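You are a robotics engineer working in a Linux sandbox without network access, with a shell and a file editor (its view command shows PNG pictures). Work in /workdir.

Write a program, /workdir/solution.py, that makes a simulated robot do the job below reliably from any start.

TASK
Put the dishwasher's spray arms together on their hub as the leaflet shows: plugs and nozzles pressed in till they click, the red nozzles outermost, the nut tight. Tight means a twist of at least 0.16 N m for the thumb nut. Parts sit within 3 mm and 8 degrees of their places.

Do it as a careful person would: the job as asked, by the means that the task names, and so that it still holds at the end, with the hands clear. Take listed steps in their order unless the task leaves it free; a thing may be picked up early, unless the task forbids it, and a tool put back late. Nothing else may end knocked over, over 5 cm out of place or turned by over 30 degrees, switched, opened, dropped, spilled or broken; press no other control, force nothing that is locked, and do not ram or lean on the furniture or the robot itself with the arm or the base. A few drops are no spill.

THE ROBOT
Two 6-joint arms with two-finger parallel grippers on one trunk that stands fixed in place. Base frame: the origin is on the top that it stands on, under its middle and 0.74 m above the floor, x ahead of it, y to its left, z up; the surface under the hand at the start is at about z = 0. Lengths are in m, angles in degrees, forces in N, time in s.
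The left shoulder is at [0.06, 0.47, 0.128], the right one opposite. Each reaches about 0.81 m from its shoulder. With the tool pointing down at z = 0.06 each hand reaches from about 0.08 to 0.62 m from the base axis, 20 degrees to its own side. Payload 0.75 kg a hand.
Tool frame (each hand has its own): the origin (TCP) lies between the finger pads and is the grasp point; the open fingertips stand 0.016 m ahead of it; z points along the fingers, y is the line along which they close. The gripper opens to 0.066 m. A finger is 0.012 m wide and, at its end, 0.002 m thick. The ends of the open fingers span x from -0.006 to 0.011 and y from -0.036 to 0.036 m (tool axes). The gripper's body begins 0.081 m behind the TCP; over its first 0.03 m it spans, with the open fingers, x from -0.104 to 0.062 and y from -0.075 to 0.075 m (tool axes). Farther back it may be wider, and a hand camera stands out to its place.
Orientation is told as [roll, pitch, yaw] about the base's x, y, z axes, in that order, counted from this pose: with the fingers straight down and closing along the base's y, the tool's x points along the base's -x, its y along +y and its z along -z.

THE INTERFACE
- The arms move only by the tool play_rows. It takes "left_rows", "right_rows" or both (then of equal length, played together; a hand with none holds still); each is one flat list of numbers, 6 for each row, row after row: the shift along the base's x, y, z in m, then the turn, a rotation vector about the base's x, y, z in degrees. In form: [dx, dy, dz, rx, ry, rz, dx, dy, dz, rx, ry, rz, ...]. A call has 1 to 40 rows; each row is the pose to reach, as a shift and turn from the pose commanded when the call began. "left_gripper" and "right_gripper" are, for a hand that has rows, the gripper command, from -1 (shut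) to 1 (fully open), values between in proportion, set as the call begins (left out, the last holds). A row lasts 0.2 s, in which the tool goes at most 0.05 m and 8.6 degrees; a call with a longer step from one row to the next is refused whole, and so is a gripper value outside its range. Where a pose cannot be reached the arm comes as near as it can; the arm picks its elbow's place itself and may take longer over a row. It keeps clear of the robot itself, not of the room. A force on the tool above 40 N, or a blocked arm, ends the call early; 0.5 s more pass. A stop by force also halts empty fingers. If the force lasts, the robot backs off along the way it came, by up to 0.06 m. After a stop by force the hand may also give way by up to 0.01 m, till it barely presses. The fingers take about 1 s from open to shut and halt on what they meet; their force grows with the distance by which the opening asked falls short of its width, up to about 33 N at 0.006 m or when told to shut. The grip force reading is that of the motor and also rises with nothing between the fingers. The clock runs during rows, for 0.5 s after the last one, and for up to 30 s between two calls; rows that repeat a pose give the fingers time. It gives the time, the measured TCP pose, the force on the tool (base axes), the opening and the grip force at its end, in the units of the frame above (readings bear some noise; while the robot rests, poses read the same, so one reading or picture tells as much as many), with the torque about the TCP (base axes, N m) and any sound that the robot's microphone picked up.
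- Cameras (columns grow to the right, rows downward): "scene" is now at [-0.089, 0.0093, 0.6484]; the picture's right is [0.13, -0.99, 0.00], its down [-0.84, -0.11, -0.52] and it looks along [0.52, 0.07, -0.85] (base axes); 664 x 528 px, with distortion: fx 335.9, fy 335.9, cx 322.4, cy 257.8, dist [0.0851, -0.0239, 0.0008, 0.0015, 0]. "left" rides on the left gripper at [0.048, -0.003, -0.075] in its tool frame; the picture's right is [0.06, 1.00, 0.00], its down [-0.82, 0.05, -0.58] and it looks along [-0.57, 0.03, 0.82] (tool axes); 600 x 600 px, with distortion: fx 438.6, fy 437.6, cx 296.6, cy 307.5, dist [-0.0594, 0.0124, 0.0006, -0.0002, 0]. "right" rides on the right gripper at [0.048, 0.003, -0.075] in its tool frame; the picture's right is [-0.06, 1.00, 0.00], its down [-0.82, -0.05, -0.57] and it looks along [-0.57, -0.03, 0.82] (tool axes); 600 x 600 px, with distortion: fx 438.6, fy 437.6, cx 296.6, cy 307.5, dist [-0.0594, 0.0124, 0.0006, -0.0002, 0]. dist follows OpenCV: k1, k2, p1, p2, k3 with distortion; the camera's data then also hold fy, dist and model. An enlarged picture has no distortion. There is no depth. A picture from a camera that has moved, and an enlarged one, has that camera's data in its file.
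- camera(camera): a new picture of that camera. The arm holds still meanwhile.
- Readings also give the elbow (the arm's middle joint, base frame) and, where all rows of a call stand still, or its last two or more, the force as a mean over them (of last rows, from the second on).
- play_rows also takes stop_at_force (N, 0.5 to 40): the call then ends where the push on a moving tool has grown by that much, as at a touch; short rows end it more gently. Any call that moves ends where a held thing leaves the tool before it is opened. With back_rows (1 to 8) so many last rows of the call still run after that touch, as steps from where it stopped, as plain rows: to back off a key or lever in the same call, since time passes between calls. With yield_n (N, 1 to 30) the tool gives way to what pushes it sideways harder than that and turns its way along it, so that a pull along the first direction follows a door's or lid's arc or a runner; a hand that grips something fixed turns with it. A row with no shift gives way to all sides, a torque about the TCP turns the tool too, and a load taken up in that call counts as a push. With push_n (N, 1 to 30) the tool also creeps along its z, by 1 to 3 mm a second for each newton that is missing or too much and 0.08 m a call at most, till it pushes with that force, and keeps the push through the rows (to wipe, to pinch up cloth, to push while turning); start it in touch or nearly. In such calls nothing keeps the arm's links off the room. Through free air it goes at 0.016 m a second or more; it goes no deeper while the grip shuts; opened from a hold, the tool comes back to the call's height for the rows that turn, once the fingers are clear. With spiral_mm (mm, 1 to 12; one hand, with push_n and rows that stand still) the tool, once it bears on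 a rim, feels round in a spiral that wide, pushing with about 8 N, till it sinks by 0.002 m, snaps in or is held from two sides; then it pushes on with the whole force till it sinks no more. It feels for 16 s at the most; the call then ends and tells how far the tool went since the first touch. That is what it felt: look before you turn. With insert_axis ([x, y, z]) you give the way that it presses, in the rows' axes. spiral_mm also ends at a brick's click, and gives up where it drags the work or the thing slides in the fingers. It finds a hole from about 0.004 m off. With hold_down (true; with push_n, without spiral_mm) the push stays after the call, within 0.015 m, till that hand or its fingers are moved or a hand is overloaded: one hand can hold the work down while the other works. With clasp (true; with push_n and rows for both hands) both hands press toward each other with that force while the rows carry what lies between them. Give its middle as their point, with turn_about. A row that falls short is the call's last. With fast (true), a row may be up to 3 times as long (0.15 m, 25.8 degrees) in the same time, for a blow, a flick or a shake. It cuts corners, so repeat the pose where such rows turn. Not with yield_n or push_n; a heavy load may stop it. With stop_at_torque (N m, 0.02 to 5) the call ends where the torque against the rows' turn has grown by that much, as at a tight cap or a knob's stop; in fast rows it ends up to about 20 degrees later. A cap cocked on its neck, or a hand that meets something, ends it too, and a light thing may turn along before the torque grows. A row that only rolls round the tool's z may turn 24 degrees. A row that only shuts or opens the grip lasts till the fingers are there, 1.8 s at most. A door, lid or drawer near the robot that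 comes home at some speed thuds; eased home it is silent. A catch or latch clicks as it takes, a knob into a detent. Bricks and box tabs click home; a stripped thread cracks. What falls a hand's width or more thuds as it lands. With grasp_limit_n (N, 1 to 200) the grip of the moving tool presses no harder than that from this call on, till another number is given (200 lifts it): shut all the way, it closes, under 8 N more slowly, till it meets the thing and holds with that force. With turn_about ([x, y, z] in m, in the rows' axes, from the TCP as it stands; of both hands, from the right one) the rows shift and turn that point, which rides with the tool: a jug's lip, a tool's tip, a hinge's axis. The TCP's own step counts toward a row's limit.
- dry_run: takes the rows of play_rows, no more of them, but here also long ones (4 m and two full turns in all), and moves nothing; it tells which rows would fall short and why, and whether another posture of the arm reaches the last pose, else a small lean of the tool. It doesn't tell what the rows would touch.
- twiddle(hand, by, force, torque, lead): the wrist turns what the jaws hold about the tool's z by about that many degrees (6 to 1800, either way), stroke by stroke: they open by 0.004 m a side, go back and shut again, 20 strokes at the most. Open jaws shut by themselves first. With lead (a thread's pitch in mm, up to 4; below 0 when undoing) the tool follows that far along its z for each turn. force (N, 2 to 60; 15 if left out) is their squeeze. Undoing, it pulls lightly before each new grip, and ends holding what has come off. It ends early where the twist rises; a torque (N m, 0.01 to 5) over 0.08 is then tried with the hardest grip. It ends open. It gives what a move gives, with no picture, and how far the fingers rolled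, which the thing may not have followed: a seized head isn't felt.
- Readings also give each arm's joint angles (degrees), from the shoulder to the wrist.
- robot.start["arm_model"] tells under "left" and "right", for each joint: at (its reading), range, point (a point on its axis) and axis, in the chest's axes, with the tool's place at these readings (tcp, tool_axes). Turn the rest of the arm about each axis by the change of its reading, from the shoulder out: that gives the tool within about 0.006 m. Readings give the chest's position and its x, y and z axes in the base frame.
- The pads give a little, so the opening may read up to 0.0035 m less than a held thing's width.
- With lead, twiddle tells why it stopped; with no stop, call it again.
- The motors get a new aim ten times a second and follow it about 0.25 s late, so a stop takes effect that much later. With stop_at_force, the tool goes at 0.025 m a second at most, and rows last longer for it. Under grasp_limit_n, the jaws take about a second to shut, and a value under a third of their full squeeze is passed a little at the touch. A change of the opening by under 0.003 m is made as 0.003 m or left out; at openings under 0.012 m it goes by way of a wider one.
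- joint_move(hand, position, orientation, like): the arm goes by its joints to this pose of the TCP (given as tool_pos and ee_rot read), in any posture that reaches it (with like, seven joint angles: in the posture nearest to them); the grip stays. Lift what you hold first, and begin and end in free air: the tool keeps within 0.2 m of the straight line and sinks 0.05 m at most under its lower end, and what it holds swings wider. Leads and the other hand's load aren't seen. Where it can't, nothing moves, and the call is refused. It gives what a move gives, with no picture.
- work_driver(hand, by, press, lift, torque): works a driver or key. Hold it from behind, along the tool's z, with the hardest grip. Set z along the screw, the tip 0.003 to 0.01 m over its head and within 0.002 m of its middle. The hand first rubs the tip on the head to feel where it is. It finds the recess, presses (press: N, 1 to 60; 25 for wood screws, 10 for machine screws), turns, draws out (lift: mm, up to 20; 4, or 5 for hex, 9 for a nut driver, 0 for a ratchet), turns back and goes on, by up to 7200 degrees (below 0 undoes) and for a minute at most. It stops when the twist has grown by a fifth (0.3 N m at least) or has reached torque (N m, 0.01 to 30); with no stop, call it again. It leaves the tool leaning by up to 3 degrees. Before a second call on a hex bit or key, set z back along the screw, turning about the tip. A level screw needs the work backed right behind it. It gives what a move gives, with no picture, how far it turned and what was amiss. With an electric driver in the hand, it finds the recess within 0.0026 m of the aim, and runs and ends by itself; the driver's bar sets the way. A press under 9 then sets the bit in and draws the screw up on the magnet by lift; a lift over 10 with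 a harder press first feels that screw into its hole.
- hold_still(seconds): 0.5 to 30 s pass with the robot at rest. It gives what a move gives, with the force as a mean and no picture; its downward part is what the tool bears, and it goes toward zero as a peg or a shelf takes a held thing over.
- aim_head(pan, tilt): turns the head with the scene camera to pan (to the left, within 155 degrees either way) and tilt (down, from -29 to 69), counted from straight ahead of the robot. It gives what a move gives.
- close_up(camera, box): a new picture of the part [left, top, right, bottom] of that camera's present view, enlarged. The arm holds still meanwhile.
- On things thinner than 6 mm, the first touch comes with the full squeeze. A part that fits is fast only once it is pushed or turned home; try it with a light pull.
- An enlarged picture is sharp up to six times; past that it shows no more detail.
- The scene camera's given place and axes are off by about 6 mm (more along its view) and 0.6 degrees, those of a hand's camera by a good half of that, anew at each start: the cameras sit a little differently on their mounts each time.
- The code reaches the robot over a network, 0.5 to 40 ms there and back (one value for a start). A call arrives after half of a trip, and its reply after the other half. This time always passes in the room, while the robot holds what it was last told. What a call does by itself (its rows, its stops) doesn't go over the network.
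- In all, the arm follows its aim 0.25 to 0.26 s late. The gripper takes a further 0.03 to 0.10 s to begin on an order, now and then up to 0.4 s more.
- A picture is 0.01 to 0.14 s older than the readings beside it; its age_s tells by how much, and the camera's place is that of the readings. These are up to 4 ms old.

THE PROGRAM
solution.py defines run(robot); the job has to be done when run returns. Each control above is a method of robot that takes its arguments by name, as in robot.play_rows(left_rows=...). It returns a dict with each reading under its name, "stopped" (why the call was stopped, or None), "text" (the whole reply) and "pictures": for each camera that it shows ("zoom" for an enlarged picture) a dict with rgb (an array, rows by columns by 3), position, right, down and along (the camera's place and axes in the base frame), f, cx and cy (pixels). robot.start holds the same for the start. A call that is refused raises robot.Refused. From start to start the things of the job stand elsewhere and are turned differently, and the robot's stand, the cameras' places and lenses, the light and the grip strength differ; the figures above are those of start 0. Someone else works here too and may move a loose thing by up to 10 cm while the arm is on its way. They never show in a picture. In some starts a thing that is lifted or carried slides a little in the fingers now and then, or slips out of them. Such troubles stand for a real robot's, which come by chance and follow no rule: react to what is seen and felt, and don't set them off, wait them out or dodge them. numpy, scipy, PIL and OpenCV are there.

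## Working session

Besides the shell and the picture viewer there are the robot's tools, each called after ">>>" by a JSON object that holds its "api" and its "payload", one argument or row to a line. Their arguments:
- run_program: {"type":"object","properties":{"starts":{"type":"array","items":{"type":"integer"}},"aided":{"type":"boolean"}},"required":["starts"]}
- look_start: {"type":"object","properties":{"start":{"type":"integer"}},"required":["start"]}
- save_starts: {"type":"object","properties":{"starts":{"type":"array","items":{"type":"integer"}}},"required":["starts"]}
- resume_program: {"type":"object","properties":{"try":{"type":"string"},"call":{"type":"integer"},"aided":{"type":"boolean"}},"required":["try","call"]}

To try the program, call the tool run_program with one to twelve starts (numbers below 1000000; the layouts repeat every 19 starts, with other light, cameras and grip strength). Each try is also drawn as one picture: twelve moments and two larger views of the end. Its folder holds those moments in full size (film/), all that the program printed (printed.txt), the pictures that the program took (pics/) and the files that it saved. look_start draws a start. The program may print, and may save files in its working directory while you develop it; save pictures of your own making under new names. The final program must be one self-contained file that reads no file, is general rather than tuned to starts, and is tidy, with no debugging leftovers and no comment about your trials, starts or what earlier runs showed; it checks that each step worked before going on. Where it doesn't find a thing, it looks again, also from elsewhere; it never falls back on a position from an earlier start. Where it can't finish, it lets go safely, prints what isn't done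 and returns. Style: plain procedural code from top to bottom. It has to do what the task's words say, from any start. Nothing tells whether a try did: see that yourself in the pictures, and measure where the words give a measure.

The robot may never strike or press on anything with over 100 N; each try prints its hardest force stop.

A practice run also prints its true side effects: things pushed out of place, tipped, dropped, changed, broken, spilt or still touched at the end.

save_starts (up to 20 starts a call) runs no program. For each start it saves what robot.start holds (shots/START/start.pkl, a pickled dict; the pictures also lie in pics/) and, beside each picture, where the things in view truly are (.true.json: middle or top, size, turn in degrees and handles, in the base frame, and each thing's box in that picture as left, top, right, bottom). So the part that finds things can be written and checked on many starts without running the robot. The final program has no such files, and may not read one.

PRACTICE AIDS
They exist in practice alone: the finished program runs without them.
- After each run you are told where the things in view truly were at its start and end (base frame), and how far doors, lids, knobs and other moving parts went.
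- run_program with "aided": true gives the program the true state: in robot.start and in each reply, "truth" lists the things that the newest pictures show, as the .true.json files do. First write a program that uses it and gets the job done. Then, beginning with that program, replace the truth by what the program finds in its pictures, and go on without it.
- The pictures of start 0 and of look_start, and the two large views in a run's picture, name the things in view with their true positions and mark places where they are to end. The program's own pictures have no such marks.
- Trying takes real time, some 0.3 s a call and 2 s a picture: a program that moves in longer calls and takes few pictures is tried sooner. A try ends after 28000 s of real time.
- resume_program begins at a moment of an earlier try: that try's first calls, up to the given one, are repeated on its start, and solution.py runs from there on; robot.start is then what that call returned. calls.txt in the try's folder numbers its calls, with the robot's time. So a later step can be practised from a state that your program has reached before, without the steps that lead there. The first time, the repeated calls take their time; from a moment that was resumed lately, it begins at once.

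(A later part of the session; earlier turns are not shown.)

>>> {"api": "run_program", "payload": {
  "starts": [5,7,9,11,12,13,14,15,16,17,18,1],
  "aided": true
}}

```text
start 5: the program ran to its end; ended at 986 s after 632 calls; force stops 0; side effects: none; picture: runs/029_start5/film.png
truly, at the start (base frame, m): spray arm hub middle [0.352, -0.008, 0.073], turned -134.0 degrees; bearing ring middle [0.27, 0.189, 0.01], turned -85.0 degrees; wide wash arm middle [0.325, 0.357, 0.019], turned 5.0 degrees; spacer bush middle [0.442, 0.231, 0.015], turned -167.0 degrees; narrow rinse arm middle [0.333, 0.273, 0.016], turned 5.0 degrees; flush plug middle [0.483, -0.243, 0.017], turned -91.0 degrees; flush plug middle [0.482, -0.323, 0.017], turned -91.0 degrees; white nozzle middle [0.298, -0.241, 0.018], turned -91.0 degrees; white nozzle middle [0.297, -0.321, 0.018], turned -91.0 degrees; white nozzle middle [0.386, -0.402, 0.018], turned -91.0 degrees; white nozzle middle [0.388, -0.242, 0.018], turned -91.0 degrees; red nozzle middle [0.274, -0.43, 0.014], turned 151.0 degrees; red nozzle middle [0.387, -0.322, 0.018], turned -91.0 degrees; thumb nut middle [0.481, -0.403, 0.015], turned -91.0 degrees; nozzle tray middle [0.397, -0.327, 0.007], turned -91.0 degrees; spray arm tray middle [0.332, 0.283, 0.006], turned -85.0 degrees
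truly, at the end (base frame, m): spray arm hub middle [0.257, -0.023, 0.073], turned -136.0 degrees; bearing ring middle [0.257, -0.023, 0.055], turned -175.0 degrees; wide wash arm middle [0.257, -0.023, 0.073], turned -31.0 degrees; spacer bush middle [0.258, -0.023, 0.097], turned -167.0 degrees; narrow rinse arm middle [0.258, -0.023, 0.118], turned -30.0 degrees; flush plug middle [0.358, -0.084, 0.082], turned -64.0 degrees; flush plug middle [0.156, 0.038, 0.082], turned -63.0 degrees; white nozzle middle [0.216, 0.001, 0.129], turned -75.0 degrees; white nozzle middle [0.299, -0.047, 0.129], turned -63.0 degrees; white nozzle middle [0.331, -0.066, 0.129], turned -33.0 degrees; white nozzle middle [0.185, 0.019, 0.129], turned -88.0 degrees; red nozzle middle [0.154, 0.036, 0.129], turned 27.0 degrees; red nozzle middle [0.362, -0.083, 0.129], turned -61.0 degrees; thumb nut middle [0.257, -0.023, 0.141], turned -26.0 degrees; nozzle tray middle [0.397, -0.327, 0.007], turned -91.0 degrees; blue t-shirt middle [0.478, -0.607, 0.049], its own corners (two of the hem, then the upper outer ends) [[0.596, -0.61, 0.007], [0.453, -0.621, 0.006], [0.593, -0.542, 0.006], [0.551, -0.671, 0.006]], the middle of its top edge [0.341, -0.584, 0.009], 12% lying open
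Trying again, as the spacer is not where it was.
The spray arms are put together.
calls 632 sim 985.9 real 1914

start 7: the program ran to its end; ended at 1021 s after 631 calls; force stops 0; side effects: none; picture: runs/029_start7/film.png
truly, at the start (base frame, m): spray arm hub middle [0.403, 0.025, 0.073], turned -40.0 degrees; bearing ring middle [0.274, 0.24, 0.01], turned -91.0 degrees; wide wash arm middle [0.348, 0.401, 0.019], turned -1.0 degrees; spacer bush middle [0.415, 0.257, 0.015], turned -47.0 degrees; narrow rinse arm middle [0.346, 0.316, 0.016], turned -1.0 degrees; flush plug middle [0.42, -0.197, 0.017], turned -90.0 degrees; flush plug middle [0.42, -0.277, 0.017], turned -90.0 degrees; white nozzle middle [0.235, -0.197, 0.018], turned -90.0 degrees; white nozzle middle [0.235, -0.277, 0.018], turned -90.0 degrees; white nozzle middle [0.326, -0.357, 0.018], turned -90.0 degrees; white nozzle middle [0.325, -0.197, 0.018], turned -90.0 degrees; red nozzle middle [0.244, -0.406, 0.014], turned 165.0 degrees; red nozzle middle [0.325, -0.277, 0.018], turned -90.0 degrees; thumb nut middle [0.421, -0.357, 0.015], turned -90.0 degrees; nozzle tray middle [0.335, -0.282, 0.007], turned -90.0 degrees; spray arm tray middle [0.346, 0.326, 0.006], turned -91.0 degrees
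truly, at the end (base frame, m): spray arm hub middle [0.261, -0.044, 0.073], turned -41.0 degrees; bearing ring middle [0.261, -0.044, 0.055], turned 167.0 degrees; wide wash arm middle [0.261, -0.044, 0.073], turned -28.0 degrees; spacer bush middle [0.261, -0.044, 0.097], turned -89.0 degrees; narrow rinse arm middle [0.261, -0.044, 0.118], turned -27.0 degrees; flush plug middle [0.365, -0.1, 0.082], turned -58.0 degrees; flush plug middle [0.157, 0.012, 0.082], turned -61.0 degrees; white nozzle middle [0.304, -0.066, 0.129], turned -90.0 degrees; white nozzle middle [0.218, -0.023, 0.129], turned -69.0 degrees; white nozzle middle [0.186, -0.006, 0.129], turned -29.0 degrees; white nozzle middle [0.336, -0.082, 0.129], turned 3.0 degrees; red nozzle middle [0.154, 0.01, 0.129], turned -124.0 degrees; red nozzle middle [0.369, -0.098, 0.129], turned -58.0 degrees; thumb nut middle [0.261, -0.044, 0.141], turned -22.0 degrees; blue t-shirt middle [0.478, -0.557, 0.049], its own corners (two of the hem, then the upper outer ends) [[0.596, -0.56, 0.007], [0.453, -0.571, 0.006], [0.593, -0.492, 0.006], [0.551, -0.621, 0.006]], the middle of its top edge [0.341, -0.534, 0.009], 12% lying open; laundry basket middle [0.475, -0.554, 0.04], turned -90.0 degrees
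The spray arms are put together.
calls 631 sim 1021.0 real 2052

start 9: the program ran to its end; ended at 1073 s after 668 calls; force stops 0; side effects: none; picture: runs/029_start9/film.png
truly, at the start (base frame, m): spray arm hub middle [0.329, 0.008, 0.073], turned -165.0 degrees; bearing ring middle [0.265, 0.241, 0.01], turned -90.0 degrees; wide wash arm middle [0.335, 0.403, 0.019], turned 0.0 degrees; spacer bush middle [0.468, 0.229, 0.015], turned 98.0 degrees; narrow rinse arm middle [0.335, 0.318, 0.016], turned 0.0 degrees; flush plug middle [0.415, -0.183, 0.017], turned -87.0 degrees; flush plug middle [0.419, -0.262, 0.017], turned -87.0 degrees; white nozzle middle [0.231, -0.191, 0.018], turned -87.0 degrees; white nozzle middle [0.234, -0.271, 0.018], turned -87.0 degrees; white nozzle middle [0.328, -0.347, 0.018], turned -87.0 degrees; white nozzle middle [0.321, -0.187, 0.018], turned -87.0 degrees; red nozzle middle [0.214, -0.349, 0.014], turned -63.0 degrees; red nozzle middle [0.324, -0.267, 0.018], turned -87.0 degrees; thumb nut middle [0.422, -0.342, 0.015], turned -87.0 degrees; nozzle tray middle [0.334, -0.271, 0.007], turned -87.0 degrees; spray arm tray middle [0.335, 0.328, 0.006], turned -90.0 degrees
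truly, at the end (base frame, m): spray arm hub middle [0.249, -0.041, 0.073], turned -159.0 degrees; bearing ring middle [0.249, -0.041, 0.055], turned -62.0 degrees; wide wash arm middle [0.249, -0.041, 0.073], turned -32.0 degrees; spacer bush middle [0.249, -0.041, 0.097], turned 36.0 degrees; narrow rinse arm middle [0.249, -0.041, 0.118], turned -31.0 degrees; flush plug middle [0.35, -0.103, 0.082], turned -73.0 degrees; flush plug middle [0.149, 0.022, 0.082], turned -62.0 degrees; white nozzle middle [0.291, -0.065, 0.129], turned -88.0 degrees; white nozzle middle [0.321, -0.084, 0.129], turned -68.0 degrees; white nozzle middle [0.208, -0.016, 0.129], turned -44.0 degrees; white nozzle middle [0.177, 0.002, 0.129], turned -133.0 degrees; red nozzle middle [0.147, 0.021, 0.129], turned -140.0 degrees; red nozzle middle [0.352, -0.102, 0.129], turned -62.0 degrees; thumb nut middle [0.249, -0.041, 0.141], turned -56.0 degrees; blue t-shirt middle [0.478, -0.556, 0.049], its own corners (two of the hem, then the upper outer ends) [[0.596, -0.56, 0.007], [0.453, -0.571, 0.006], [0.594, -0.492, 0.006], [0.552, -0.62, 0.006]], the middle of its top edge [0.341, -0.534, 0.009], 12% lying open; spray arm tray middle [0.335, 0.328, 0.006], turned -90.0 degrees
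Trying again, as there is no way to put the red nozzle in place as it is held.
Trying again, as there is no way to put the red nozzle in place as it is held.
The spray arms are put together.
calls 668 sim 1073.5 real 2216

start 11: the program ran to its end; ended at 1160 s after 732 calls; force stops 0; side effects: none; picture: runs/029_start11/film.png
truly, at the start (base frame, m): spray arm hub middle [0.393, -0.054, 0.073], turned -106.0 degrees; bearing ring middle [0.25, 0.125, 0.01], turned -89.0 degrees; wide wash arm middle [0.316, 0.29, 0.019], turned 1.0 degrees; spacer bush middle [0.382, 0.109, 0.015], turned -151.0 degrees; narrow rinse arm middle [0.318, 0.205, 0.016], turned 1.0 degrees; flush plug middle [0.445, -0.295, 0.017], turned -90.0 degrees; flush plug middle [0.445, -0.375, 0.017], turned -90.0 degrees; white nozzle middle [0.26, -0.294, 0.018], turned -90.0 degrees; white nozzle middle [0.26, -0.374, 0.018], turned -90.0 degrees; white nozzle middle [0.35, -0.454, 0.018], turned -90.0 degrees; white nozzle middle [0.35, -0.294, 0.018], turned -90.0 degrees; red nozzle middle [0.265, -0.498, 0.014], turned 59.0 degrees; red nozzle middle [0.35, -0.374, 0.018], turned -90.0 degrees; thumb nut middle [0.445, -0.455, 0.015], turned -90.0 degrees; nozzle tray middle [0.36, -0.379, 0.007], turned -90.0 degrees; blue t-shirt middle [0.478, -0.657, 0.049], its own corners (two of the hem, then the upper outer ends) [[0.596, -0.66, 0.007], [0.453, -0.671, 0.006], [0.593, -0.592, 0.006], [0.551, -0.721, 0.006]], the middle of its top edge [0.341, -0.634, 0.009], 12% lying open
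truly, at the end (base frame, m): spray arm hub middle [0.28, -0.039, 0.073], turned -102.0 degrees; wide wash arm middle [0.28, -0.039, 0.073], turned -31.0 degrees; narrow rinse arm middle [0.28, -0.039, 0.118], turned -26.0 degrees; flush plug middle [0.382, -0.1, 0.082], turned -43.0 degrees; flush plug middle [0.179, 0.021, 0.082], turned -45.0 degrees; white nozzle middle [0.205, -0.002, 0.129], turned -57.0 degrees; white nozzle middle [0.237, -0.018, 0.129], turned -87.0 degrees; white nozzle middle [0.323, -0.06, 0.129], turned -27.0 degrees; white nozzle middle [0.355, -0.076, 0.129], turned -56.0 degrees; red nozzle middle [0.065, -0.152, 0.009], turned 65.0 degrees; red nozzle middle [0.387, -0.092, 0.129], turned -41.0 degrees; thumb nut middle [0.28, -0.039, 0.141], turned -36.0 degrees; nozzle tray middle [0.36, -0.379, 0.007], turned -90.0 degrees; blue t-shirt middle [0.478, -0.657, 0.049], its own corners (two of the hem, then the upper outer ends) [[0.596, -0.66, 0.007], [0.453, -0.671, 0.006], [0.593, -0.592, 0.006], [0.551, -0.721, 0.006]], the middle of its top edge [0.341, -0.634, 0.009], 12% lying open; laundry basket middle [0.475, -0.654, 0.04], turned -90.0 degrees; spray arm tray middle [0.318, 0.215, 0.006], turned -89.0 degrees
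Trying again, as the red nozzle is not where it was.
Trying again, as the red nozzle is not on its seat.
Trying again, as the red nozzle is not on its seat.
Trying again, as the red nozzle is not on its seat.
Trying again, as the red nozzle is not on its seat.
Trying again, as the red nozzle is not on its seat.
Trying again, as the red nozzle is not on its seat.
Trying again, as the red nozzle is not on its seat.
Giving up: the tries are used up.
Not fitted: red nozzle
calls 732 sim 1160.3 real 2092

start 12: the program ran to its end; ended at 1081 s after 647 calls; force stops 0; side effects: none; picture: runs/029_start12/film.png
truly, at the start (base frame, m): spray arm hub middle [0.404, 0.017, 0.073], turned 14.0 degrees; bearing ring middle [0.285, 0.23, 0.01], turned -89.0 degrees; wide wash arm middle [0.352, 0.395, 0.019], turned 1.0 degrees; spacer bush middle [0.376, 0.199, 0.015], turned -157.0 degrees; narrow rinse arm middle [0.353, 0.31, 0.016], turned 1.0 degrees; flush plug middle [0.419, -0.196, 0.017], turned -88.0 degrees; flush plug middle [0.422, -0.276, 0.017], turned -88.0 degrees; white nozzle middle [0.234, -0.202, 0.018], turned -88.0 degrees; white nozzle middle [0.237, -0.282, 0.018], turned -88.0 degrees; white nozzle middle [0.33, -0.359, 0.018], turned -88.0 degrees; white nozzle middle [0.324, -0.199, 0.018], turned -88.0 degrees; red nozzle middle [0.191, -0.337, 0.014], turned -98.0 degrees; red nozzle middle [0.327, -0.279, 0.018], turned -88.0 degrees; thumb nut middle [0.425, -0.356, 0.015], turned -88.0 degrees; nozzle tray middle [0.337, -0.284, 0.007], turned -88.0 degrees; blue t-shirt middle [0.478, -0.556, 0.049], its own corners (two of the hem, then the upper outer ends) [[0.596, -0.56, 0.007], [0.453, -0.571, 0.006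], [0.594, -0.492, 0.006], [0.552, -0.62, 0.006]], the middle of its top edge [0.341, -0.534, 0.009], 12% lying open
truly, at the end (base frame, m): spray arm hub middle [0.293, -0.034, 0.073], turned 14.0 degrees; wide wash arm middle [0.294, -0.034, 0.073], turned -34.0 degrees; spacer bush middle [0.293, -0.034, 0.097], turned -133.0 degrees; narrow rinse arm middle [0.294, -0.034, 0.118], turned -43.0 degrees; flush plug middle [0.391, -0.101, 0.082], turned -76.0 degrees; flush plug middle [0.196, 0.032, 0.082], turned -63.0 degrees; white nozzle middle [0.259, -0.001, 0.129], turned -102.0 degrees; white nozzle middle [0.329, -0.067, 0.129], turned 171.0 degrees; white nozzle middle [0.233, 0.023, 0.129], turned -55.0 degrees; white nozzle middle [0.355, -0.092, 0.129], turned -28.0 degrees; red nozzle middle [0.206, 0.048, 0.128], turned -125.0 degrees; red nozzle middle [0.381, -0.117, 0.129], turned -73.0 degrees; thumb nut middle [0.293, -0.034, 0.141], turned -39.0 degrees; blue t-shirt middle [0.478, -0.556, 0.049], its own corners (two of the hem, then the upper outer ends) [[0.596, -0.56, 0.007], [0.453, -0.571, 0.006], [0.594, -0.492, 0.006], [0.552, -0.62, 0.006]], the middle of its top edge [0.341, -0.534, 0.009], 12% lying open; laundry basket middle [0.475, -0.554, 0.04], turned -90.0 degrees; spray arm tray middle [0.353, 0.32, 0.006], turned -89.0 degrees
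Trying again, as the red nozzle did not click home.
Trying again, as the red nozzle did not click home.
The spray arms are put together.
calls 647 sim 1081.0 real 2138

start 13: the program ran to its end; ended at 987 s after 587 calls; force stops 0; side effects: none; picture: runs/029_start13/film.png
truly, at the start (base frame, m): spray arm hub middle [0.309, 0.037, 0.073], turned -87.0 degrees; bearing ring middle [0.27, 0.243, 0.01], turned -87.0 degrees; wide wash arm middle [0.333, 0.409, 0.019], turned 3.0 degrees; spacer bush middle [0.391, 0.267, 0.015], turned 19.0 degrees; narrow rinse arm middle [0.337, 0.324, 0.016], turned 3.0 degrees; flush plug middle [0.43, -0.168, 0.017], turned -79.0 degrees; flush plug middle [0.446, -0.247, 0.017], turned -79.0 degrees; white nozzle middle [0.248, -0.205, 0.018], turned -79.0 degrees; white nozzle middle [0.264, -0.284, 0.018], turned -79.0 degrees; white nozzle middle [0.368, -0.344, 0.018], turned -79.0 degrees; white nozzle middle [0.337, -0.187, 0.018], turned -79.0 degrees; red nozzle middle [0.235, -0.383, 0.014], turned 84.0 degrees; red nozzle middle [0.353, -0.266, 0.018], turned -79.0 degrees; thumb nut middle [0.462, -0.325, 0.015], turned -79.0 degrees; nozzle tray middle [0.363, -0.269, 0.007], turned -79.0 degrees; spray arm tray middle [0.336, 0.334, 0.006], turned -87.0 degrees
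truly, at the end (base frame, m): spray arm hub middle [0.251, -0.043, 0.073], turned -85.0 degrees; bearing ring middle [0.251, -0.043, 0.055], turned -73.0 degrees; wide wash arm middle [0.251, -0.043, 0.073], turned -30.0 degrees; spacer bush middle [0.251, -0.043, 0.097], turned -30.0 degrees; narrow rinse arm middle [0.251, -0.043, 0.118], turned -32.0 degrees; flush plug middle [0.353, -0.102, 0.082], turned -64.0 degrees; flush plug middle [0.149, 0.016, 0.082], turned -50.0 degrees; white nozzle middle [0.21, -0.017, 0.129], turned -84.0 degrees; white nozzle middle [0.291, -0.069, 0.129], turned -67.0 degrees; white nozzle middle [0.322, -0.088, 0.129], turned -39.0 degrees; white nozzle middle [0.18, 0.002, 0.128], turned -127.0 degrees; red nozzle middle [0.15, 0.021, 0.129], turned -89.0 degrees; red nozzle middle [0.352, -0.108, 0.129], turned -52.0 degrees; thumb nut middle [0.251, -0.043, 0.141], turned -44.0 degrees; blue t-shirt middle [0.478, -0.556, 0.049], its own corners (two of the hem, then the upper outer ends) [[0.596, -0.56, 0.007], [0.453, -0.571, 0.006], [0.594, -0.492, 0.006], [0.552, -0.62, 0.006]], the middle of its top edge [0.341, -0.534, 0.009], 12% lying open; spray arm tray middle [0.336, 0.334, 0.006], turned -87.0 degrees
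Trying again, as the red nozzle did not click home.
The spray arms are put together.
calls 587 sim 986.6 real 1909

start 14: the program ran to its end; ended at 1021 s after 637 calls; force stops 0; side effects: none; picture: runs/029_start14/film.png
truly, at the start (base frame, m): spray arm hub middle [0.296, -0.104, 0.073], turned 111.0 degrees; bearing ring middle [0.246, 0.14, 0.01], turned -86.0 degrees; wide wash arm middle [0.303, 0.307, 0.019], turned 4.0 degrees; spacer bush middle [0.439, 0.154, 0.015], turned -38.0 degrees; narrow rinse arm middle [0.31, 0.223, 0.016], turned 4.0 degrees; flush plug middle [0.44, -0.306, 0.017], turned -90.0 degrees; flush plug middle [0.44, -0.386, 0.017], turned -90.0 degrees; white nozzle middle [0.255, -0.306, 0.018], turned -90.0 degrees; white nozzle middle [0.255, -0.386, 0.018], turned -90.0 degrees; white nozzle middle [0.345, -0.466, 0.018], turned -90.0 degrees; white nozzle middle [0.345, -0.306, 0.018], turned -90.0 degrees; red nozzle middle [0.229, -0.577, 0.009], turned -131.0 degrees; red nozzle middle [0.345, -0.386, 0.018], turned -90.0 degrees; thumb nut middle [0.44, -0.466, 0.015], turned -90.0 degrees; nozzle tray middle [0.355, -0.391, 0.007], turned -90.0 degrees; spray arm tray middle [0.309, 0.233, 0.006], turned -86.0 degrees
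truly, at the end (base frame, m): spray arm hub middle [0.271, -0.05, 0.073], turned 109.0 degrees; bearing ring middle [0.272, -0.05, 0.055], turned -159.0 degrees; wide wash arm middle [0.271, -0.05, 0.073], turned 151.0 degrees; spacer bush middle [0.271, -0.051, 0.097], turned -68.0 degrees; narrow rinse arm middle [0.271, -0.05, 0.118], turned -25.0 degrees; flush plug middle [0.168, 0.006, 0.082], turned -58.0 degrees; flush plug middle [0.375, -0.107, 0.082], turned -42.0 degrees; white nozzle middle [0.195, -0.014, 0.129], turned -145.0 degrees; white nozzle middle [0.228, -0.03, 0.129], turned -38.0 degrees; white nozzle middle [0.315, -0.071, 0.129], turned -26.0 degrees; white nozzle middle [0.347, -0.086, 0.129], turned -55.0 degrees; red nozzle middle [0.163, 0.001, 0.129], turned -82.0 degrees; red nozzle middle [0.38, -0.101, 0.129], turned -40.0 degrees; thumb nut middle [0.271, -0.05, 0.141], turned -21.0 degrees; nozzle tray middle [0.355, -0.391, 0.007], turned -90.0 degrees; blue t-shirt middle [0.478, -0.656, 0.049], its own corners (two of the hem, then the upper outer ends) [[0.596, -0.66, 0.007], [0.453, -0.671, 0.006], [0.594, -0.592, 0.006], [0.552, -0.72, 0.006]], the middle of its top edge [0.341, -0.634, 0.009], 12% lying open
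The spray arms are put together.
calls 637 sim 1021.0 real 2035

start 15: the program ran to its end; ended at 1211 s after 738 calls; force stops 0; side effects: none; picture: runs/029_start15/film.png
truly, at the start (base frame, m): spray arm hub middle [0.348, 0.021, 0.073], turned -163.0 degrees; bearing ring middle [0.285, 0.281, 0.01], turned -90.0 degrees; wide wash arm middle [0.355, 0.444, 0.019], turned 0.0 degrees; spacer bush middle [0.392, 0.247, 0.015], turned -134.0 degrees; narrow rinse arm middle [0.355, 0.359, 0.016], turned 0.0 degrees; flush plug middle [0.451, -0.157, 0.017], turned -91.0 degrees; flush plug middle [0.449, -0.237, 0.017], turned -91.0 degrees; white nozzle middle [0.266, -0.153, 0.018], turned -91.0 degrees; white nozzle middle [0.264, -0.233, 0.018], turned -91.0 degrees; white nozzle middle [0.352, -0.315, 0.018], turned -91.0 degrees; white nozzle middle [0.356, -0.155, 0.018], turned -91.0 degrees; red nozzle middle [0.224, -0.303, 0.014], turned -110.0 degrees; red nozzle middle [0.354, -0.235, 0.018], turned -91.0 degrees; thumb nut middle [0.447, -0.317, 0.015], turned -91.0 degrees; nozzle tray middle [0.364, -0.241, 0.007], turned -91.0 degrees; blue t-shirt middle [0.478, -0.507, 0.049], its own corners (two of the hem, then the upper outer ends) [[0.596, -0.51, 0.007], [0.453, -0.521, 0.006], [0.593, -0.442, 0.006], [0.551, -0.571, 0.006]], the middle of its top edge [0.341, -0.484, 0.009], 12% lying open
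truly, at the end (base frame, m): spray arm hub middle [0.253, 0.004, 0.073], turned -162.0 degrees; wide wash arm middle [0.254, 0.004, 0.073], turned -28.0 degrees; spacer bush middle [0.254, 0.004, 0.097], turned -118.0 degrees; narrow rinse arm middle [0.254, 0.004, 0.118], turned -38.0 degrees; flush plug middle [0.358, -0.051, 0.082], turned -73.0 degrees; flush plug middle [0.149, 0.059, 0.082], turned -30.0 degrees; white nozzle middle [0.216, 0.034, 0.129], turned -100.0 degrees; white nozzle middle [0.291, -0.026, 0.129], turned -84.0 degrees; white nozzle middle [0.188, 0.056, 0.129], turned -38.0 degrees; white nozzle middle [0.32, -0.048, 0.129], turned -42.0 degrees; red nozzle middle [0.159, 0.078, 0.129], turned -89.0 degrees; red nozzle middle [0.348, -0.07, 0.129], turned -88.0 degrees; thumb nut middle [0.253, 0.004, 0.141], turned -37.0 degrees; blue t-shirt middle [0.478, -0.507, 0.049], its own corners (two of the hem, then the upper outer ends) [[0.596, -0.51, 0.007], [0.453, -0.521, 0.006], [0.593, -0.442, 0.006], [0.551, -0.571, 0.006]], the middle of its top edge [0.341, -0.484, 0.009], 12% lying open; spray arm tray middle [0.355, 0.369, 0.006], turned -90.0 degrees; laundry basket middle [0.475, -0.504, 0.04], turned -90.0 degrees
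Trying again, as the red nozzle is not on its seat.
Trying again, as the red nozzle did not click home.
Trying again, as the red nozzle is not on its seat.
Trying again, as the red nozzle did not click home.
Trying again, as the red nozzle did not click home.
The spray arms are put together.
calls 738 sim 1211.0 real 2447

start 16: the program ran to its end; ended at 940 s after 565 calls; force stops 0; side effects: none; picture: runs/029_start16/film.png
truly, at the start (base frame, m): spray arm hub middle [0.333, -0.019, 0.073], turned -4.0 degrees; bearing ring middle [0.289, 0.232, 0.01], turned -88.0 degrees; wide wash arm middle [0.352, 0.398, 0.019], turned 2.0 degrees; spacer bush middle [0.438, 0.218, 0.015], turned -3.0 degrees; narrow rinse arm middle [0.356, 0.313, 0.016], turned 2.0 degrees; flush plug middle [0.451, -0.203, 0.017], turned -88.0 degrees; flush plug middle [0.454, -0.283, 0.017], turned -88.0 degrees; white nozzle middle [0.266, -0.21, 0.018], turned -88.0 degrees; white nozzle middle [0.269, -0.29, 0.018], turned -88.0 degrees; white nozzle middle [0.362, -0.367, 0.018], turned -88.0 degrees; white nozzle middle [0.356, -0.207, 0.018], turned -88.0 degrees; red nozzle middle [0.246, -0.334, 0.014], turned -70.0 degrees; red nozzle middle [0.359, -0.287, 0.018], turned -88.0 degrees; thumb nut middle [0.457, -0.363, 0.015], turned -88.0 degrees; nozzle tray middle [0.369, -0.291, 0.007], turned -88.0 degrees; spray arm tray middle [0.355, 0.323, 0.006], turned -88.0 degrees
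truly, at the end (base frame, m): spray arm hub middle [0.277, -0.043, 0.073], turned -10.0 degrees; bearing ring middle [0.277, -0.043, 0.055], turned 169.0 degrees; wide wash arm middle [0.278, -0.043, 0.073], turned -28.0 degrees; spacer bush middle [0.278, -0.043, 0.097], turned -43.0 degrees; narrow rinse arm middle [0.278, -0.043, 0.118], turned -30.0 degrees; flush plug middle [0.174, 0.012, 0.082], turned -58.0 degrees; flush plug middle [0.382, -0.098, 0.082], turned -56.0 degrees; white nozzle middle [0.319, -0.067, 0.129], turned -74.0 degrees; white nozzle middle [0.236, -0.019, 0.129], turned -74.0 degrees; white nozzle middle [0.205, -0.001, 0.129], turned -15.0 degrees; white nozzle middle [0.351, -0.084, 0.129], turned -26.0 degrees; red nozzle middle [0.174, 0.016, 0.129], turned -144.0 degrees; red nozzle middle [0.382, -0.102, 0.129], turned -60.0 degrees; thumb nut middle [0.277, -0.043, 0.141], turned -34.0 degrees; blue t-shirt middle [0.478, -0.556, 0.049], its own corners (two of the hem, then the upper outer ends) [[0.596, -0.56, 0.007], [0.453, -0.571, 0.006], [0.594, -0.492, 0.006], [0.552, -0.62, 0.006]], the middle of its top edge [0.341, -0.534, 0.009], 12% lying open; laundry basket middle [0.475, -0.554, 0.04], turned -90.0 degrees
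Trying again, as the red nozzle did not click home.
The spray arms are put together.
calls 565 sim 939.5 real 1871

start 17: the program ran to its end; ended at 888 s after 632 calls; force stops 0; side effects: none; picture: runs/029_start17/film.png
truly, at the start (base frame, m): spray arm hub middle [0.348, -0.054, 0.073], turned 124.0 degrees; bearing ring middle [0.263, 0.188, 0.01], turned -85.0 degrees; wide wash arm middle [0.319, 0.356, 0.019], turned 5.0 degrees; spacer bush middle [0.452, 0.205, 0.015], turned 115.0 degrees; narrow rinse arm middle [0.327, 0.271, 0.016], turned 5.0 degrees; flush plug middle [0.443, -0.255, 0.017], turned -90.0 degrees; flush plug middle [0.444, -0.335, 0.017], turned -90.0 degrees; white nozzle middle [0.258, -0.257, 0.018], turned -90.0 degrees; white nozzle middle [0.259, -0.337, 0.018], turned -90.0 degrees; white nozzle middle [0.349, -0.416, 0.018], turned -90.0 degrees; white nozzle middle [0.348, -0.256, 0.018], turned -90.0 degrees; red nozzle middle [0.18, -0.423, 0.009], turned -104.0 degrees; red nozzle middle [0.349, -0.336, 0.018], turned -90.0 degrees; thumb nut middle [0.444, -0.415, 0.015], turned -90.0 degrees; nozzle tray middle [0.359, -0.341, 0.007], turned -90.0 degrees; spray arm leaflet middle [0.634, 0.328, 0.133], turned -87.0 degrees
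truly, at the end (base frame, m): spray arm hub middle [0.266, -0.038, 0.073], turned 125.0 degrees; bearing ring middle [0.266, -0.038, 0.055], turned -40.0 degrees; wide wash arm middle [0.266, -0.038, 0.073], turned -30.0 degrees; spacer bush middle [0.266, -0.037, 0.097], turned 71.0 degrees; narrow rinse arm middle [0.266, -0.037, 0.118], turned -24.0 degrees; flush plug middle [0.368, -0.097, 0.082], turned -59.0 degrees; flush plug middle [0.164, 0.021, 0.082], turned -61.0 degrees; white nozzle middle [0.31, -0.057, 0.129], turned -70.0 degrees; white nozzle middle [0.222, -0.018, 0.129], turned -115.0 degrees; white nozzle middle [0.19, -0.003, 0.129], turned -2.0 degrees; white nozzle middle [0.343, -0.072, 0.129], turned -67.0 degrees; red nozzle middle [0.18, -0.423, 0.009], turned -104.0 degrees; red nozzle middle [0.375, -0.086, 0.129], turned -57.0 degrees; thumb nut middle [0.266, -0.038, 0.141], turned -39.0 degrees; blue t-shirt middle [0.478, -0.607, 0.049], its own corners (two of the hem, then the upper outer ends) [[0.596, -0.61, 0.007], [0.453, -0.621, 0.006], [0.593, -0.542, 0.006], [0.551, -0.671, 0.006]], the middle of its top edge [0.341, -0.584, 0.009], 12% lying open; nozzle tray middle [0.359, -0.341, 0.007], turned -89.0 degrees
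Trying again, as there is no way to take the red nozzle as it lies.
Trying again, as there is no way to take the red nozzle as it lies.
Trying again, as there is no way to take the red nozzle as it lies.
Trying again, as there is no way to take the red nozzle as it lies.
Trying again, as there is no way to take the red nozzle as it lies.
Trying again, as there is no way to take the red nozzle as it lies.
Trying again, as there is no way to take the red nozzle as it lies.
Trying again, as there is no way to take the red nozzle as it lies.
Giving up: the tries are used up.
Not fitted: red nozzle
calls 632 sim 845.0 real 1796

start 18: the program ran to its end; ended at 971 s after 600 calls; force stops 0; side effects: none; picture: runs/029_start18/film.png
truly, at the start (base frame, m): spray arm hub middle [0.379, -0.005, 0.073], turned 104.0 degrees; bearing ring middle [0.274, 0.238, 0.01], turned -87.0 degrees; wide wash arm middle [0.334, 0.405, 0.019], turned 3.0 degrees; spacer bush middle [0.412, 0.21, 0.015], turned -69.0 degrees; narrow rinse arm middle [0.339, 0.32, 0.016], turned 3.0 degrees; flush plug middle [0.453, -0.197, 0.017], turned -87.0 degrees; flush plug middle [0.458, -0.277, 0.017], turned -87.0 degrees; white nozzle middle [0.269, -0.207, 0.018], turned -87.0 degrees; white nozzle middle [0.273, -0.287, 0.018], turned -87.0 degrees; white nozzle middle [0.367, -0.362, 0.018], turned -87.0 degrees; white nozzle middle [0.359, -0.202, 0.018], turned -87.0 degrees; red nozzle middle [0.167, -0.4, 0.009], turned -117.0 degrees; red nozzle middle [0.363, -0.282, 0.018], turned -87.0 degrees; thumb nut middle [0.462, -0.357, 0.015], turned -87.0 degrees; nozzle tray middle [0.373, -0.286, 0.007], turned -87.0 degrees; spray arm tray middle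 [0.339, 0.33, 0.006], turned -87.0 degrees
truly, at the end (base frame, m): spray arm hub middle [0.266, -0.04, 0.073], turned 91.0 degrees; bearing ring middle [0.267, -0.04, 0.055], turned -52.0 degrees; wide wash arm middle [0.266, -0.041, 0.073], turned -23.0 degrees; spacer bush middle [0.267, -0.04, 0.097], turned -61.0 degrees; narrow rinse arm middle [0.267, -0.04, 0.118], turned -24.0 degrees; flush plug middle [0.375, -0.087, 0.082], turned -51.0 degrees; flush plug middle [0.158, 0.006, 0.082], turned -51.0 degrees; white nozzle middle [0.343, -0.074, 0.129], turned -81.0 degrees; white nozzle middle [0.223, -0.021, 0.129], turned -65.0 degrees; white nozzle middle [0.311, -0.06, 0.129], turned -36.0 degrees; white nozzle middle [0.19, -0.006, 0.129], turned -36.0 degrees; red nozzle middle [0.157, 0.008, 0.128], turned -147.0 degrees; red nozzle middle [0.376, -0.089, 0.129], turned -54.0 degrees; thumb nut middle [0.266, -0.04, 0.141], turned -43.0 degrees; blue t-shirt middle [0.478, -0.556, 0.049], its own corners (two of the hem, then the upper outer ends) [[0.596, -0.56, 0.007], [0.453, -0.571, 0.006], [0.594, -0.492, 0.006], [0.552, -0.62, 0.006]], the middle of its top edge [0.341, -0.534, 0.009], 12% lying open; spray arm tray middle [0.339, 0.33, 0.006], turned -87.0 degrees
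Trying again, as there is no way to put the red nozzle in place as it is held.
Trying again, as there is no way to put the red nozzle in place as it is held.
The spray arms are put together.
calls 600 sim 971.0 real 1880

start 1: the program ran to its end; ended at 954 s after 573 calls; force stops 0; side effects: none; picture: runs/029_start1/film.png
truly, at the start (base frame, m): spray arm hub middle [0.335, 0.046, 0.073], turned 170.0 degrees; bearing ring middle [0.285, 0.231, 0.01], turned -90.0 degrees; wide wash arm middle [0.355, 0.394, 0.019], turned 0.0 degrees; spacer bush middle [0.414, 0.234, 0.015], turned 28.0 degrees; narrow rinse arm middle [0.355, 0.309, 0.016], turned 0.0 degrees; flush plug middle [0.452, -0.208, 0.017], turned -93.0 degrees; flush plug middle [0.448, -0.288, 0.017], turned -93.0 degrees; white nozzle middle [0.267, -0.198, 0.018], turned -93.0 degrees; white nozzle middle [0.263, -0.278, 0.018], turned -93.0 degrees; white nozzle middle [0.349, -0.362, 0.018], turned -93.0 degrees; white nozzle middle [0.357, -0.203, 0.018], turned -93.0 degrees; red nozzle middle [0.272, -0.41, 0.014], turned -112.0 degrees; red nozzle middle [0.353, -0.282, 0.018], turned -93.0 degrees; thumb nut middle [0.444, -0.367, 0.015], turned -93.0 degrees; nozzle tray middle [0.363, -0.288, 0.007], turned -93.0 degrees; spray arm tray middle [0.355, 0.319, 0.006], turned -90.0 degrees
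truly, at the end (base frame, m): spray arm hub middle [0.274, -0.03, 0.073], turned 173.0 degrees; bearing ring middle [0.275, -0.03, 0.055], turned 179.0 degrees; wide wash arm middle [0.274, -0.03, 0.073], turned -32.0 degrees; spacer bush middle [0.274, -0.03, 0.097], turned -7.0 degrees; narrow rinse arm middle [0.275, -0.03, 0.118], turned -37.0 degrees; flush plug middle [0.175, 0.033, 0.082], turned -51.0 degrees; flush plug middle [0.374, -0.093, 0.082], turned -65.0 degrees; white nozzle middle [0.313, -0.059, 0.129], turned -100.0 degrees; white nozzle middle [0.236, -0.001, 0.129], turned -84.0 degrees; white nozzle middle [0.208, 0.021, 0.129], turned -53.0 degrees; white nozzle middle [0.342, -0.08, 0.13], turned -43.0 degrees; red nozzle middle [0.179, 0.042, 0.129], turned -111.0 degrees; red nozzle middle [0.37, -0.102, 0.129], turned -70.0 degrees; thumb nut middle [0.274, -0.03, 0.141], turned -101.0 degrees; blue t-shirt middle [0.478, -0.557, 0.049], its own corners (two of the hem, then the upper outer ends) [[0.596, -0.56, 0.007], [0.453, -0.571, 0.006], [0.593, -0.492, 0.006], [0.551, -0.621, 0.006]], the middle of its top edge [0.341, -0.534, 0.009], 12% lying open; laundry basket middle [0.475, -0.554, 0.04], turned -90.0 degrees
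The spray arms are put together.
calls 573 sim 954.4 real 1897
```

```bash
cd /workdir/src; cat > last.sh <<'E'
# last.sh run [lines]: notes after the first red nozzle is done
awk '/== red nozzle/&&!f{f=1} f' ../runs/$1/notes.txt | grep -v "survey\|settle\| turn \|hold \|lined up\|follow\|== trouble" | sed 's/np.float64//; s/  */ /g; s/red nozzle/RN/; s/narrow arm/NA/' | cut -c1-130 | head -${2:-40}
E
for s in 11 12; do echo "--- $s"; sh last.sh 029_start$s 48; done
```

```text
--- 11
 [566] == RN: call 566 t 881.3
 [569] grip RN right inf None
 [569] grip RN left inf None
 [569] rests [6.1 6.11 2.18 2.18 2.21 2.23 2.3 2.31 2.31 2.33 2.36 2.36]
 [572] spot RN [ 0.9 -0.56 0.34] [ 2.22 -1.3 1.19] 0.83 85
 [574] spot RN [0.15 0.04 0.1 ] [-0.88 0.49 -0.07] 0.84 84
 [577] width 15.5 16.94 [-0.47 0.34 0.16]
 [584] grip RN right 9.25 ((44.0), array([-100.91, 17.28, 123.87, 53.99, 62.35, -129.59]))
 [586] spot RN [0. 0. 0.] [0. 0. 0.] 0.0 None
Trying again, as the RN is not where it was.
 [594] hunt RN [ 200. -100. 0.] 0 None
 [596] hunt RN [ 380. -130. 0.] 0 None
 [598] hunt RN [ 200. -300. 0.] 0 None
 [600] hunt RN [ 400. -330. 0.] 0 None
 [602] hunt RN [ 330. -480. 0.] 0 None
 [605] hunt RN [200. 100. 0.] 0 None
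 [607] hunt RN [380. 130. 0.] 0 None
 [609] hunt RN [200. 300. 0.] 0 None
 [611] hunt RN [400. 330. 0.] 0 None
 [613] hunt RN [330. 480. 0.] 0 None
 [616] spot NA [-3.97 3.44 -1.76] [0.16 1.21 1.43] 0.88 215
 [616] inspect RN [-0.25 -0.06 0.5 -0.17 1.29 -0. ] 0.12 10
Trying again, as the RN is not on its seat.
 [624] hunt RN [ 200. -100. 0.] 0 None
 [626] hunt RN [ 380. -130. 0.] 0 None
 [628] hunt RN [ 200. -300. 0.] 0 None
 [630] hunt RN [ 400. -330. 0.] 0 None
 [632] hunt RN [ 330. -480. 0.] 0 None
 [635] hunt RN [200. 100. 0.] 0 None
 [637] hunt RN [380. 130. 0.] 0 None
 [639] hunt RN [200. 300. 0.] 0 None
 [641] hunt RN [400. 330. 0.] 0 None
 [643] hunt RN [330. 480. 0.] 0 None
 [646] spot NA [-3.97 3.49 -2.57] [0.3 1.53 1.46] 0.86 203
 [646] inspect RN [ 0.04 -0.39 -1.76 0.25 2.76 0.01] 0.24 16
Trying again, as the RN is not on its seat.
 [654] spot NA [-3.76 3.99 -2.11] [0.09 1.3 1.92] 0.84 152
 [654] inspect RN [-0.15 -0.86 3.7 -3.15 0.84 0.01] 0.1 8
Trying again, as the RN is not on its seat.
 [662] hunt RN [ 200. -100. 0.] 0 None
 [664] hunt RN [ 380. -130. 0.] 0 None
 [666] hunt RN [ 200. -300. 0.] 0 None
 [668] hunt RN [ 400. -330. 0.] 0 None
 [670] hunt RN [ 330. -480. 0.] 0 None
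 [673] hunt RN [200. 100. 0.] 0 None
 [675] hunt RN [380. 130. 0.] 0 None
 [677] hunt RN [200. 300. 0.] 0 None
 [679] hunt RN [400. 330. 0.] 0 None
--- 12
 [539] == RN: call 539 t 895.8
 [541] grip RN right 11.41 ((45.28179620260286), array([ -56.29, 16.39, 124.24, 9.53, 83.77, -155.56]))
 [543] spot RN [ 0.56 0.5 -0.33] [-0.29 0.04 -1.15] 0.9 82
 [545] spot RN [0.16 0.2 0.11] [-0.05 0.01 -0.05] 0.95 79
 [548] width 15.5 16.94 [ 0.45 0.57 -0.24]
 [552] spot NA [ 0.14 -0.56 1.57] [-0.6 -0.72 -0.76] 0.87 209
 [562] in hole RN -120 [-0.07 -0.08 7.14] [ 0.63 -0.24 1.44 -0.39 -3.54 -0.6 ] 0.93 27
 [567] spot NA [1.07 0.25 1.62] [-0.45 -0.39 -0.56] 0.85 156
 [567] inspect RN [-0.01 -0.14 6.72 2.25 0.78 -0. ] 0.9 72
 [574] press 8 [-1.7 -0.61 -2.21] [2.2, 5.9, 11.2] 0.0
 [575] press 12 [-1.55 -0.44 -3.11] [-0.9, -3.8, 13.2] 0.0
 [576] press 16 [-3.11 -3.83 -3.41] [2.5, 6.0, 15.0] 0.0
 [577] press 20 [-3.02 -2.99 -5.01] [-2.2, -10.0, 19.1] 0.0
 [578] press 24 [-2.8 -2.75 -5.31] [0.7, -0.8, 26.4] 0.0
 [579] press 28 [-3.17 -3.41 -5.71] [2.0, 0.9, 31.5] 0.0
 [582] spot NA [ 0.11 -0.27 1.36] [-0.87 -0.58 -1.93] 0.87 179
 [582] inspect RN [-0.17 0.22 4.54 2.45 -3.93 0. ] 0.95 75
Trying again, as the RN did not click home.
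 [590] spot NA [-2.07 -0.19 1.9 ] [-0.52 -0.71 -0.7 ] 0.85 97
 [590] inspect RN [ 0.08 0.14 4.46 2.55 -4.37 0. ] 0.92 74
 [596] press 8 [-1.81 -2.25 -1.23] [2.6, 8.4, 11.5] 0.0
 [597] press 12 [-1.93 -2.47 -1.73] [-0.4, 3.6, 15.0] 0.0
 [598] press 16 [-2.43 -3.72 -2.55] [-1.3, -3.6, 14.9] 0.0
 [599] press 20 [-3.11 -4.72 -3.57] [-0.5, 2.7, 26.1] 0.0
 [600] press 24 [-3.92 -5.48 -4.18] [0.5, 3.7, 31.6] 0.0
 [603] spot NA [ 0.43 -0.12 1.94] [-0.47 -0.75 -0.58] 0.86 98
 [603] inspect RN [ 0.13 0.28 3.66 5.24 -3.97 -0. ] 0.9 72
Trying again, as the RN did not click home.
 [611] hunt RN [ 200. -100. 0.] 0 None
 [613] hunt RN [ 380. -130. 0.] 0 None
 [615] hunt RN [ 200. -300. 0.] 0 None
 [617] hunt RN [ 400. -330. 0.] 0 None
 [619] hunt RN [ 330. -480. 0.] 0 None
 [622] hunt RN [200. 100. 0.] 0 None
 [624] hunt RN [380. 130. 0.] 0 None
 [626] hunt RN [200. 300. 0.] 0 None
 [628] hunt RN [400. 330. 0.] 0 None
 [630] hunt RN [330. 480. 0.] 0 None
 [633] spot NA [-1.88 0.17 0.77] [-0.11 -0.14 0.21] 0.89 236
 [633] inspect RN [ 0.22 -0.23 3.13 4.28 -3.92 -0.02] 0.94 75
 [638] press 8 [-1.09 -0.75 -1.11] [0.9, 3.3, 8.0] 0.0
 [639] press 12 [-1.35 -0.61 -2.01] [3.2, 3.3, 14.6] 0.0
 [640] press 16 [-3.6 -2.2 -2.42] [0.8, -3.4, 15.7] 0.0
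 [641] press 20 [-6.31 -1.23 -4.72] [2.5, 4.7, 25.3] 0.0
 [642] ['heard: snap']
 [642] press 24 [-7.2 -2.27 -8.62] [2.0, 1.3, 28.2] 0.0
 [645] spot NA [0.35 0.42 0.73] [-0.06 -0.09 2.58] 0.87 244
 [645] inspect RN [ 0.17 -0.29 -0.86 -0.16 -0.75 -0. ] 0.97 77
```

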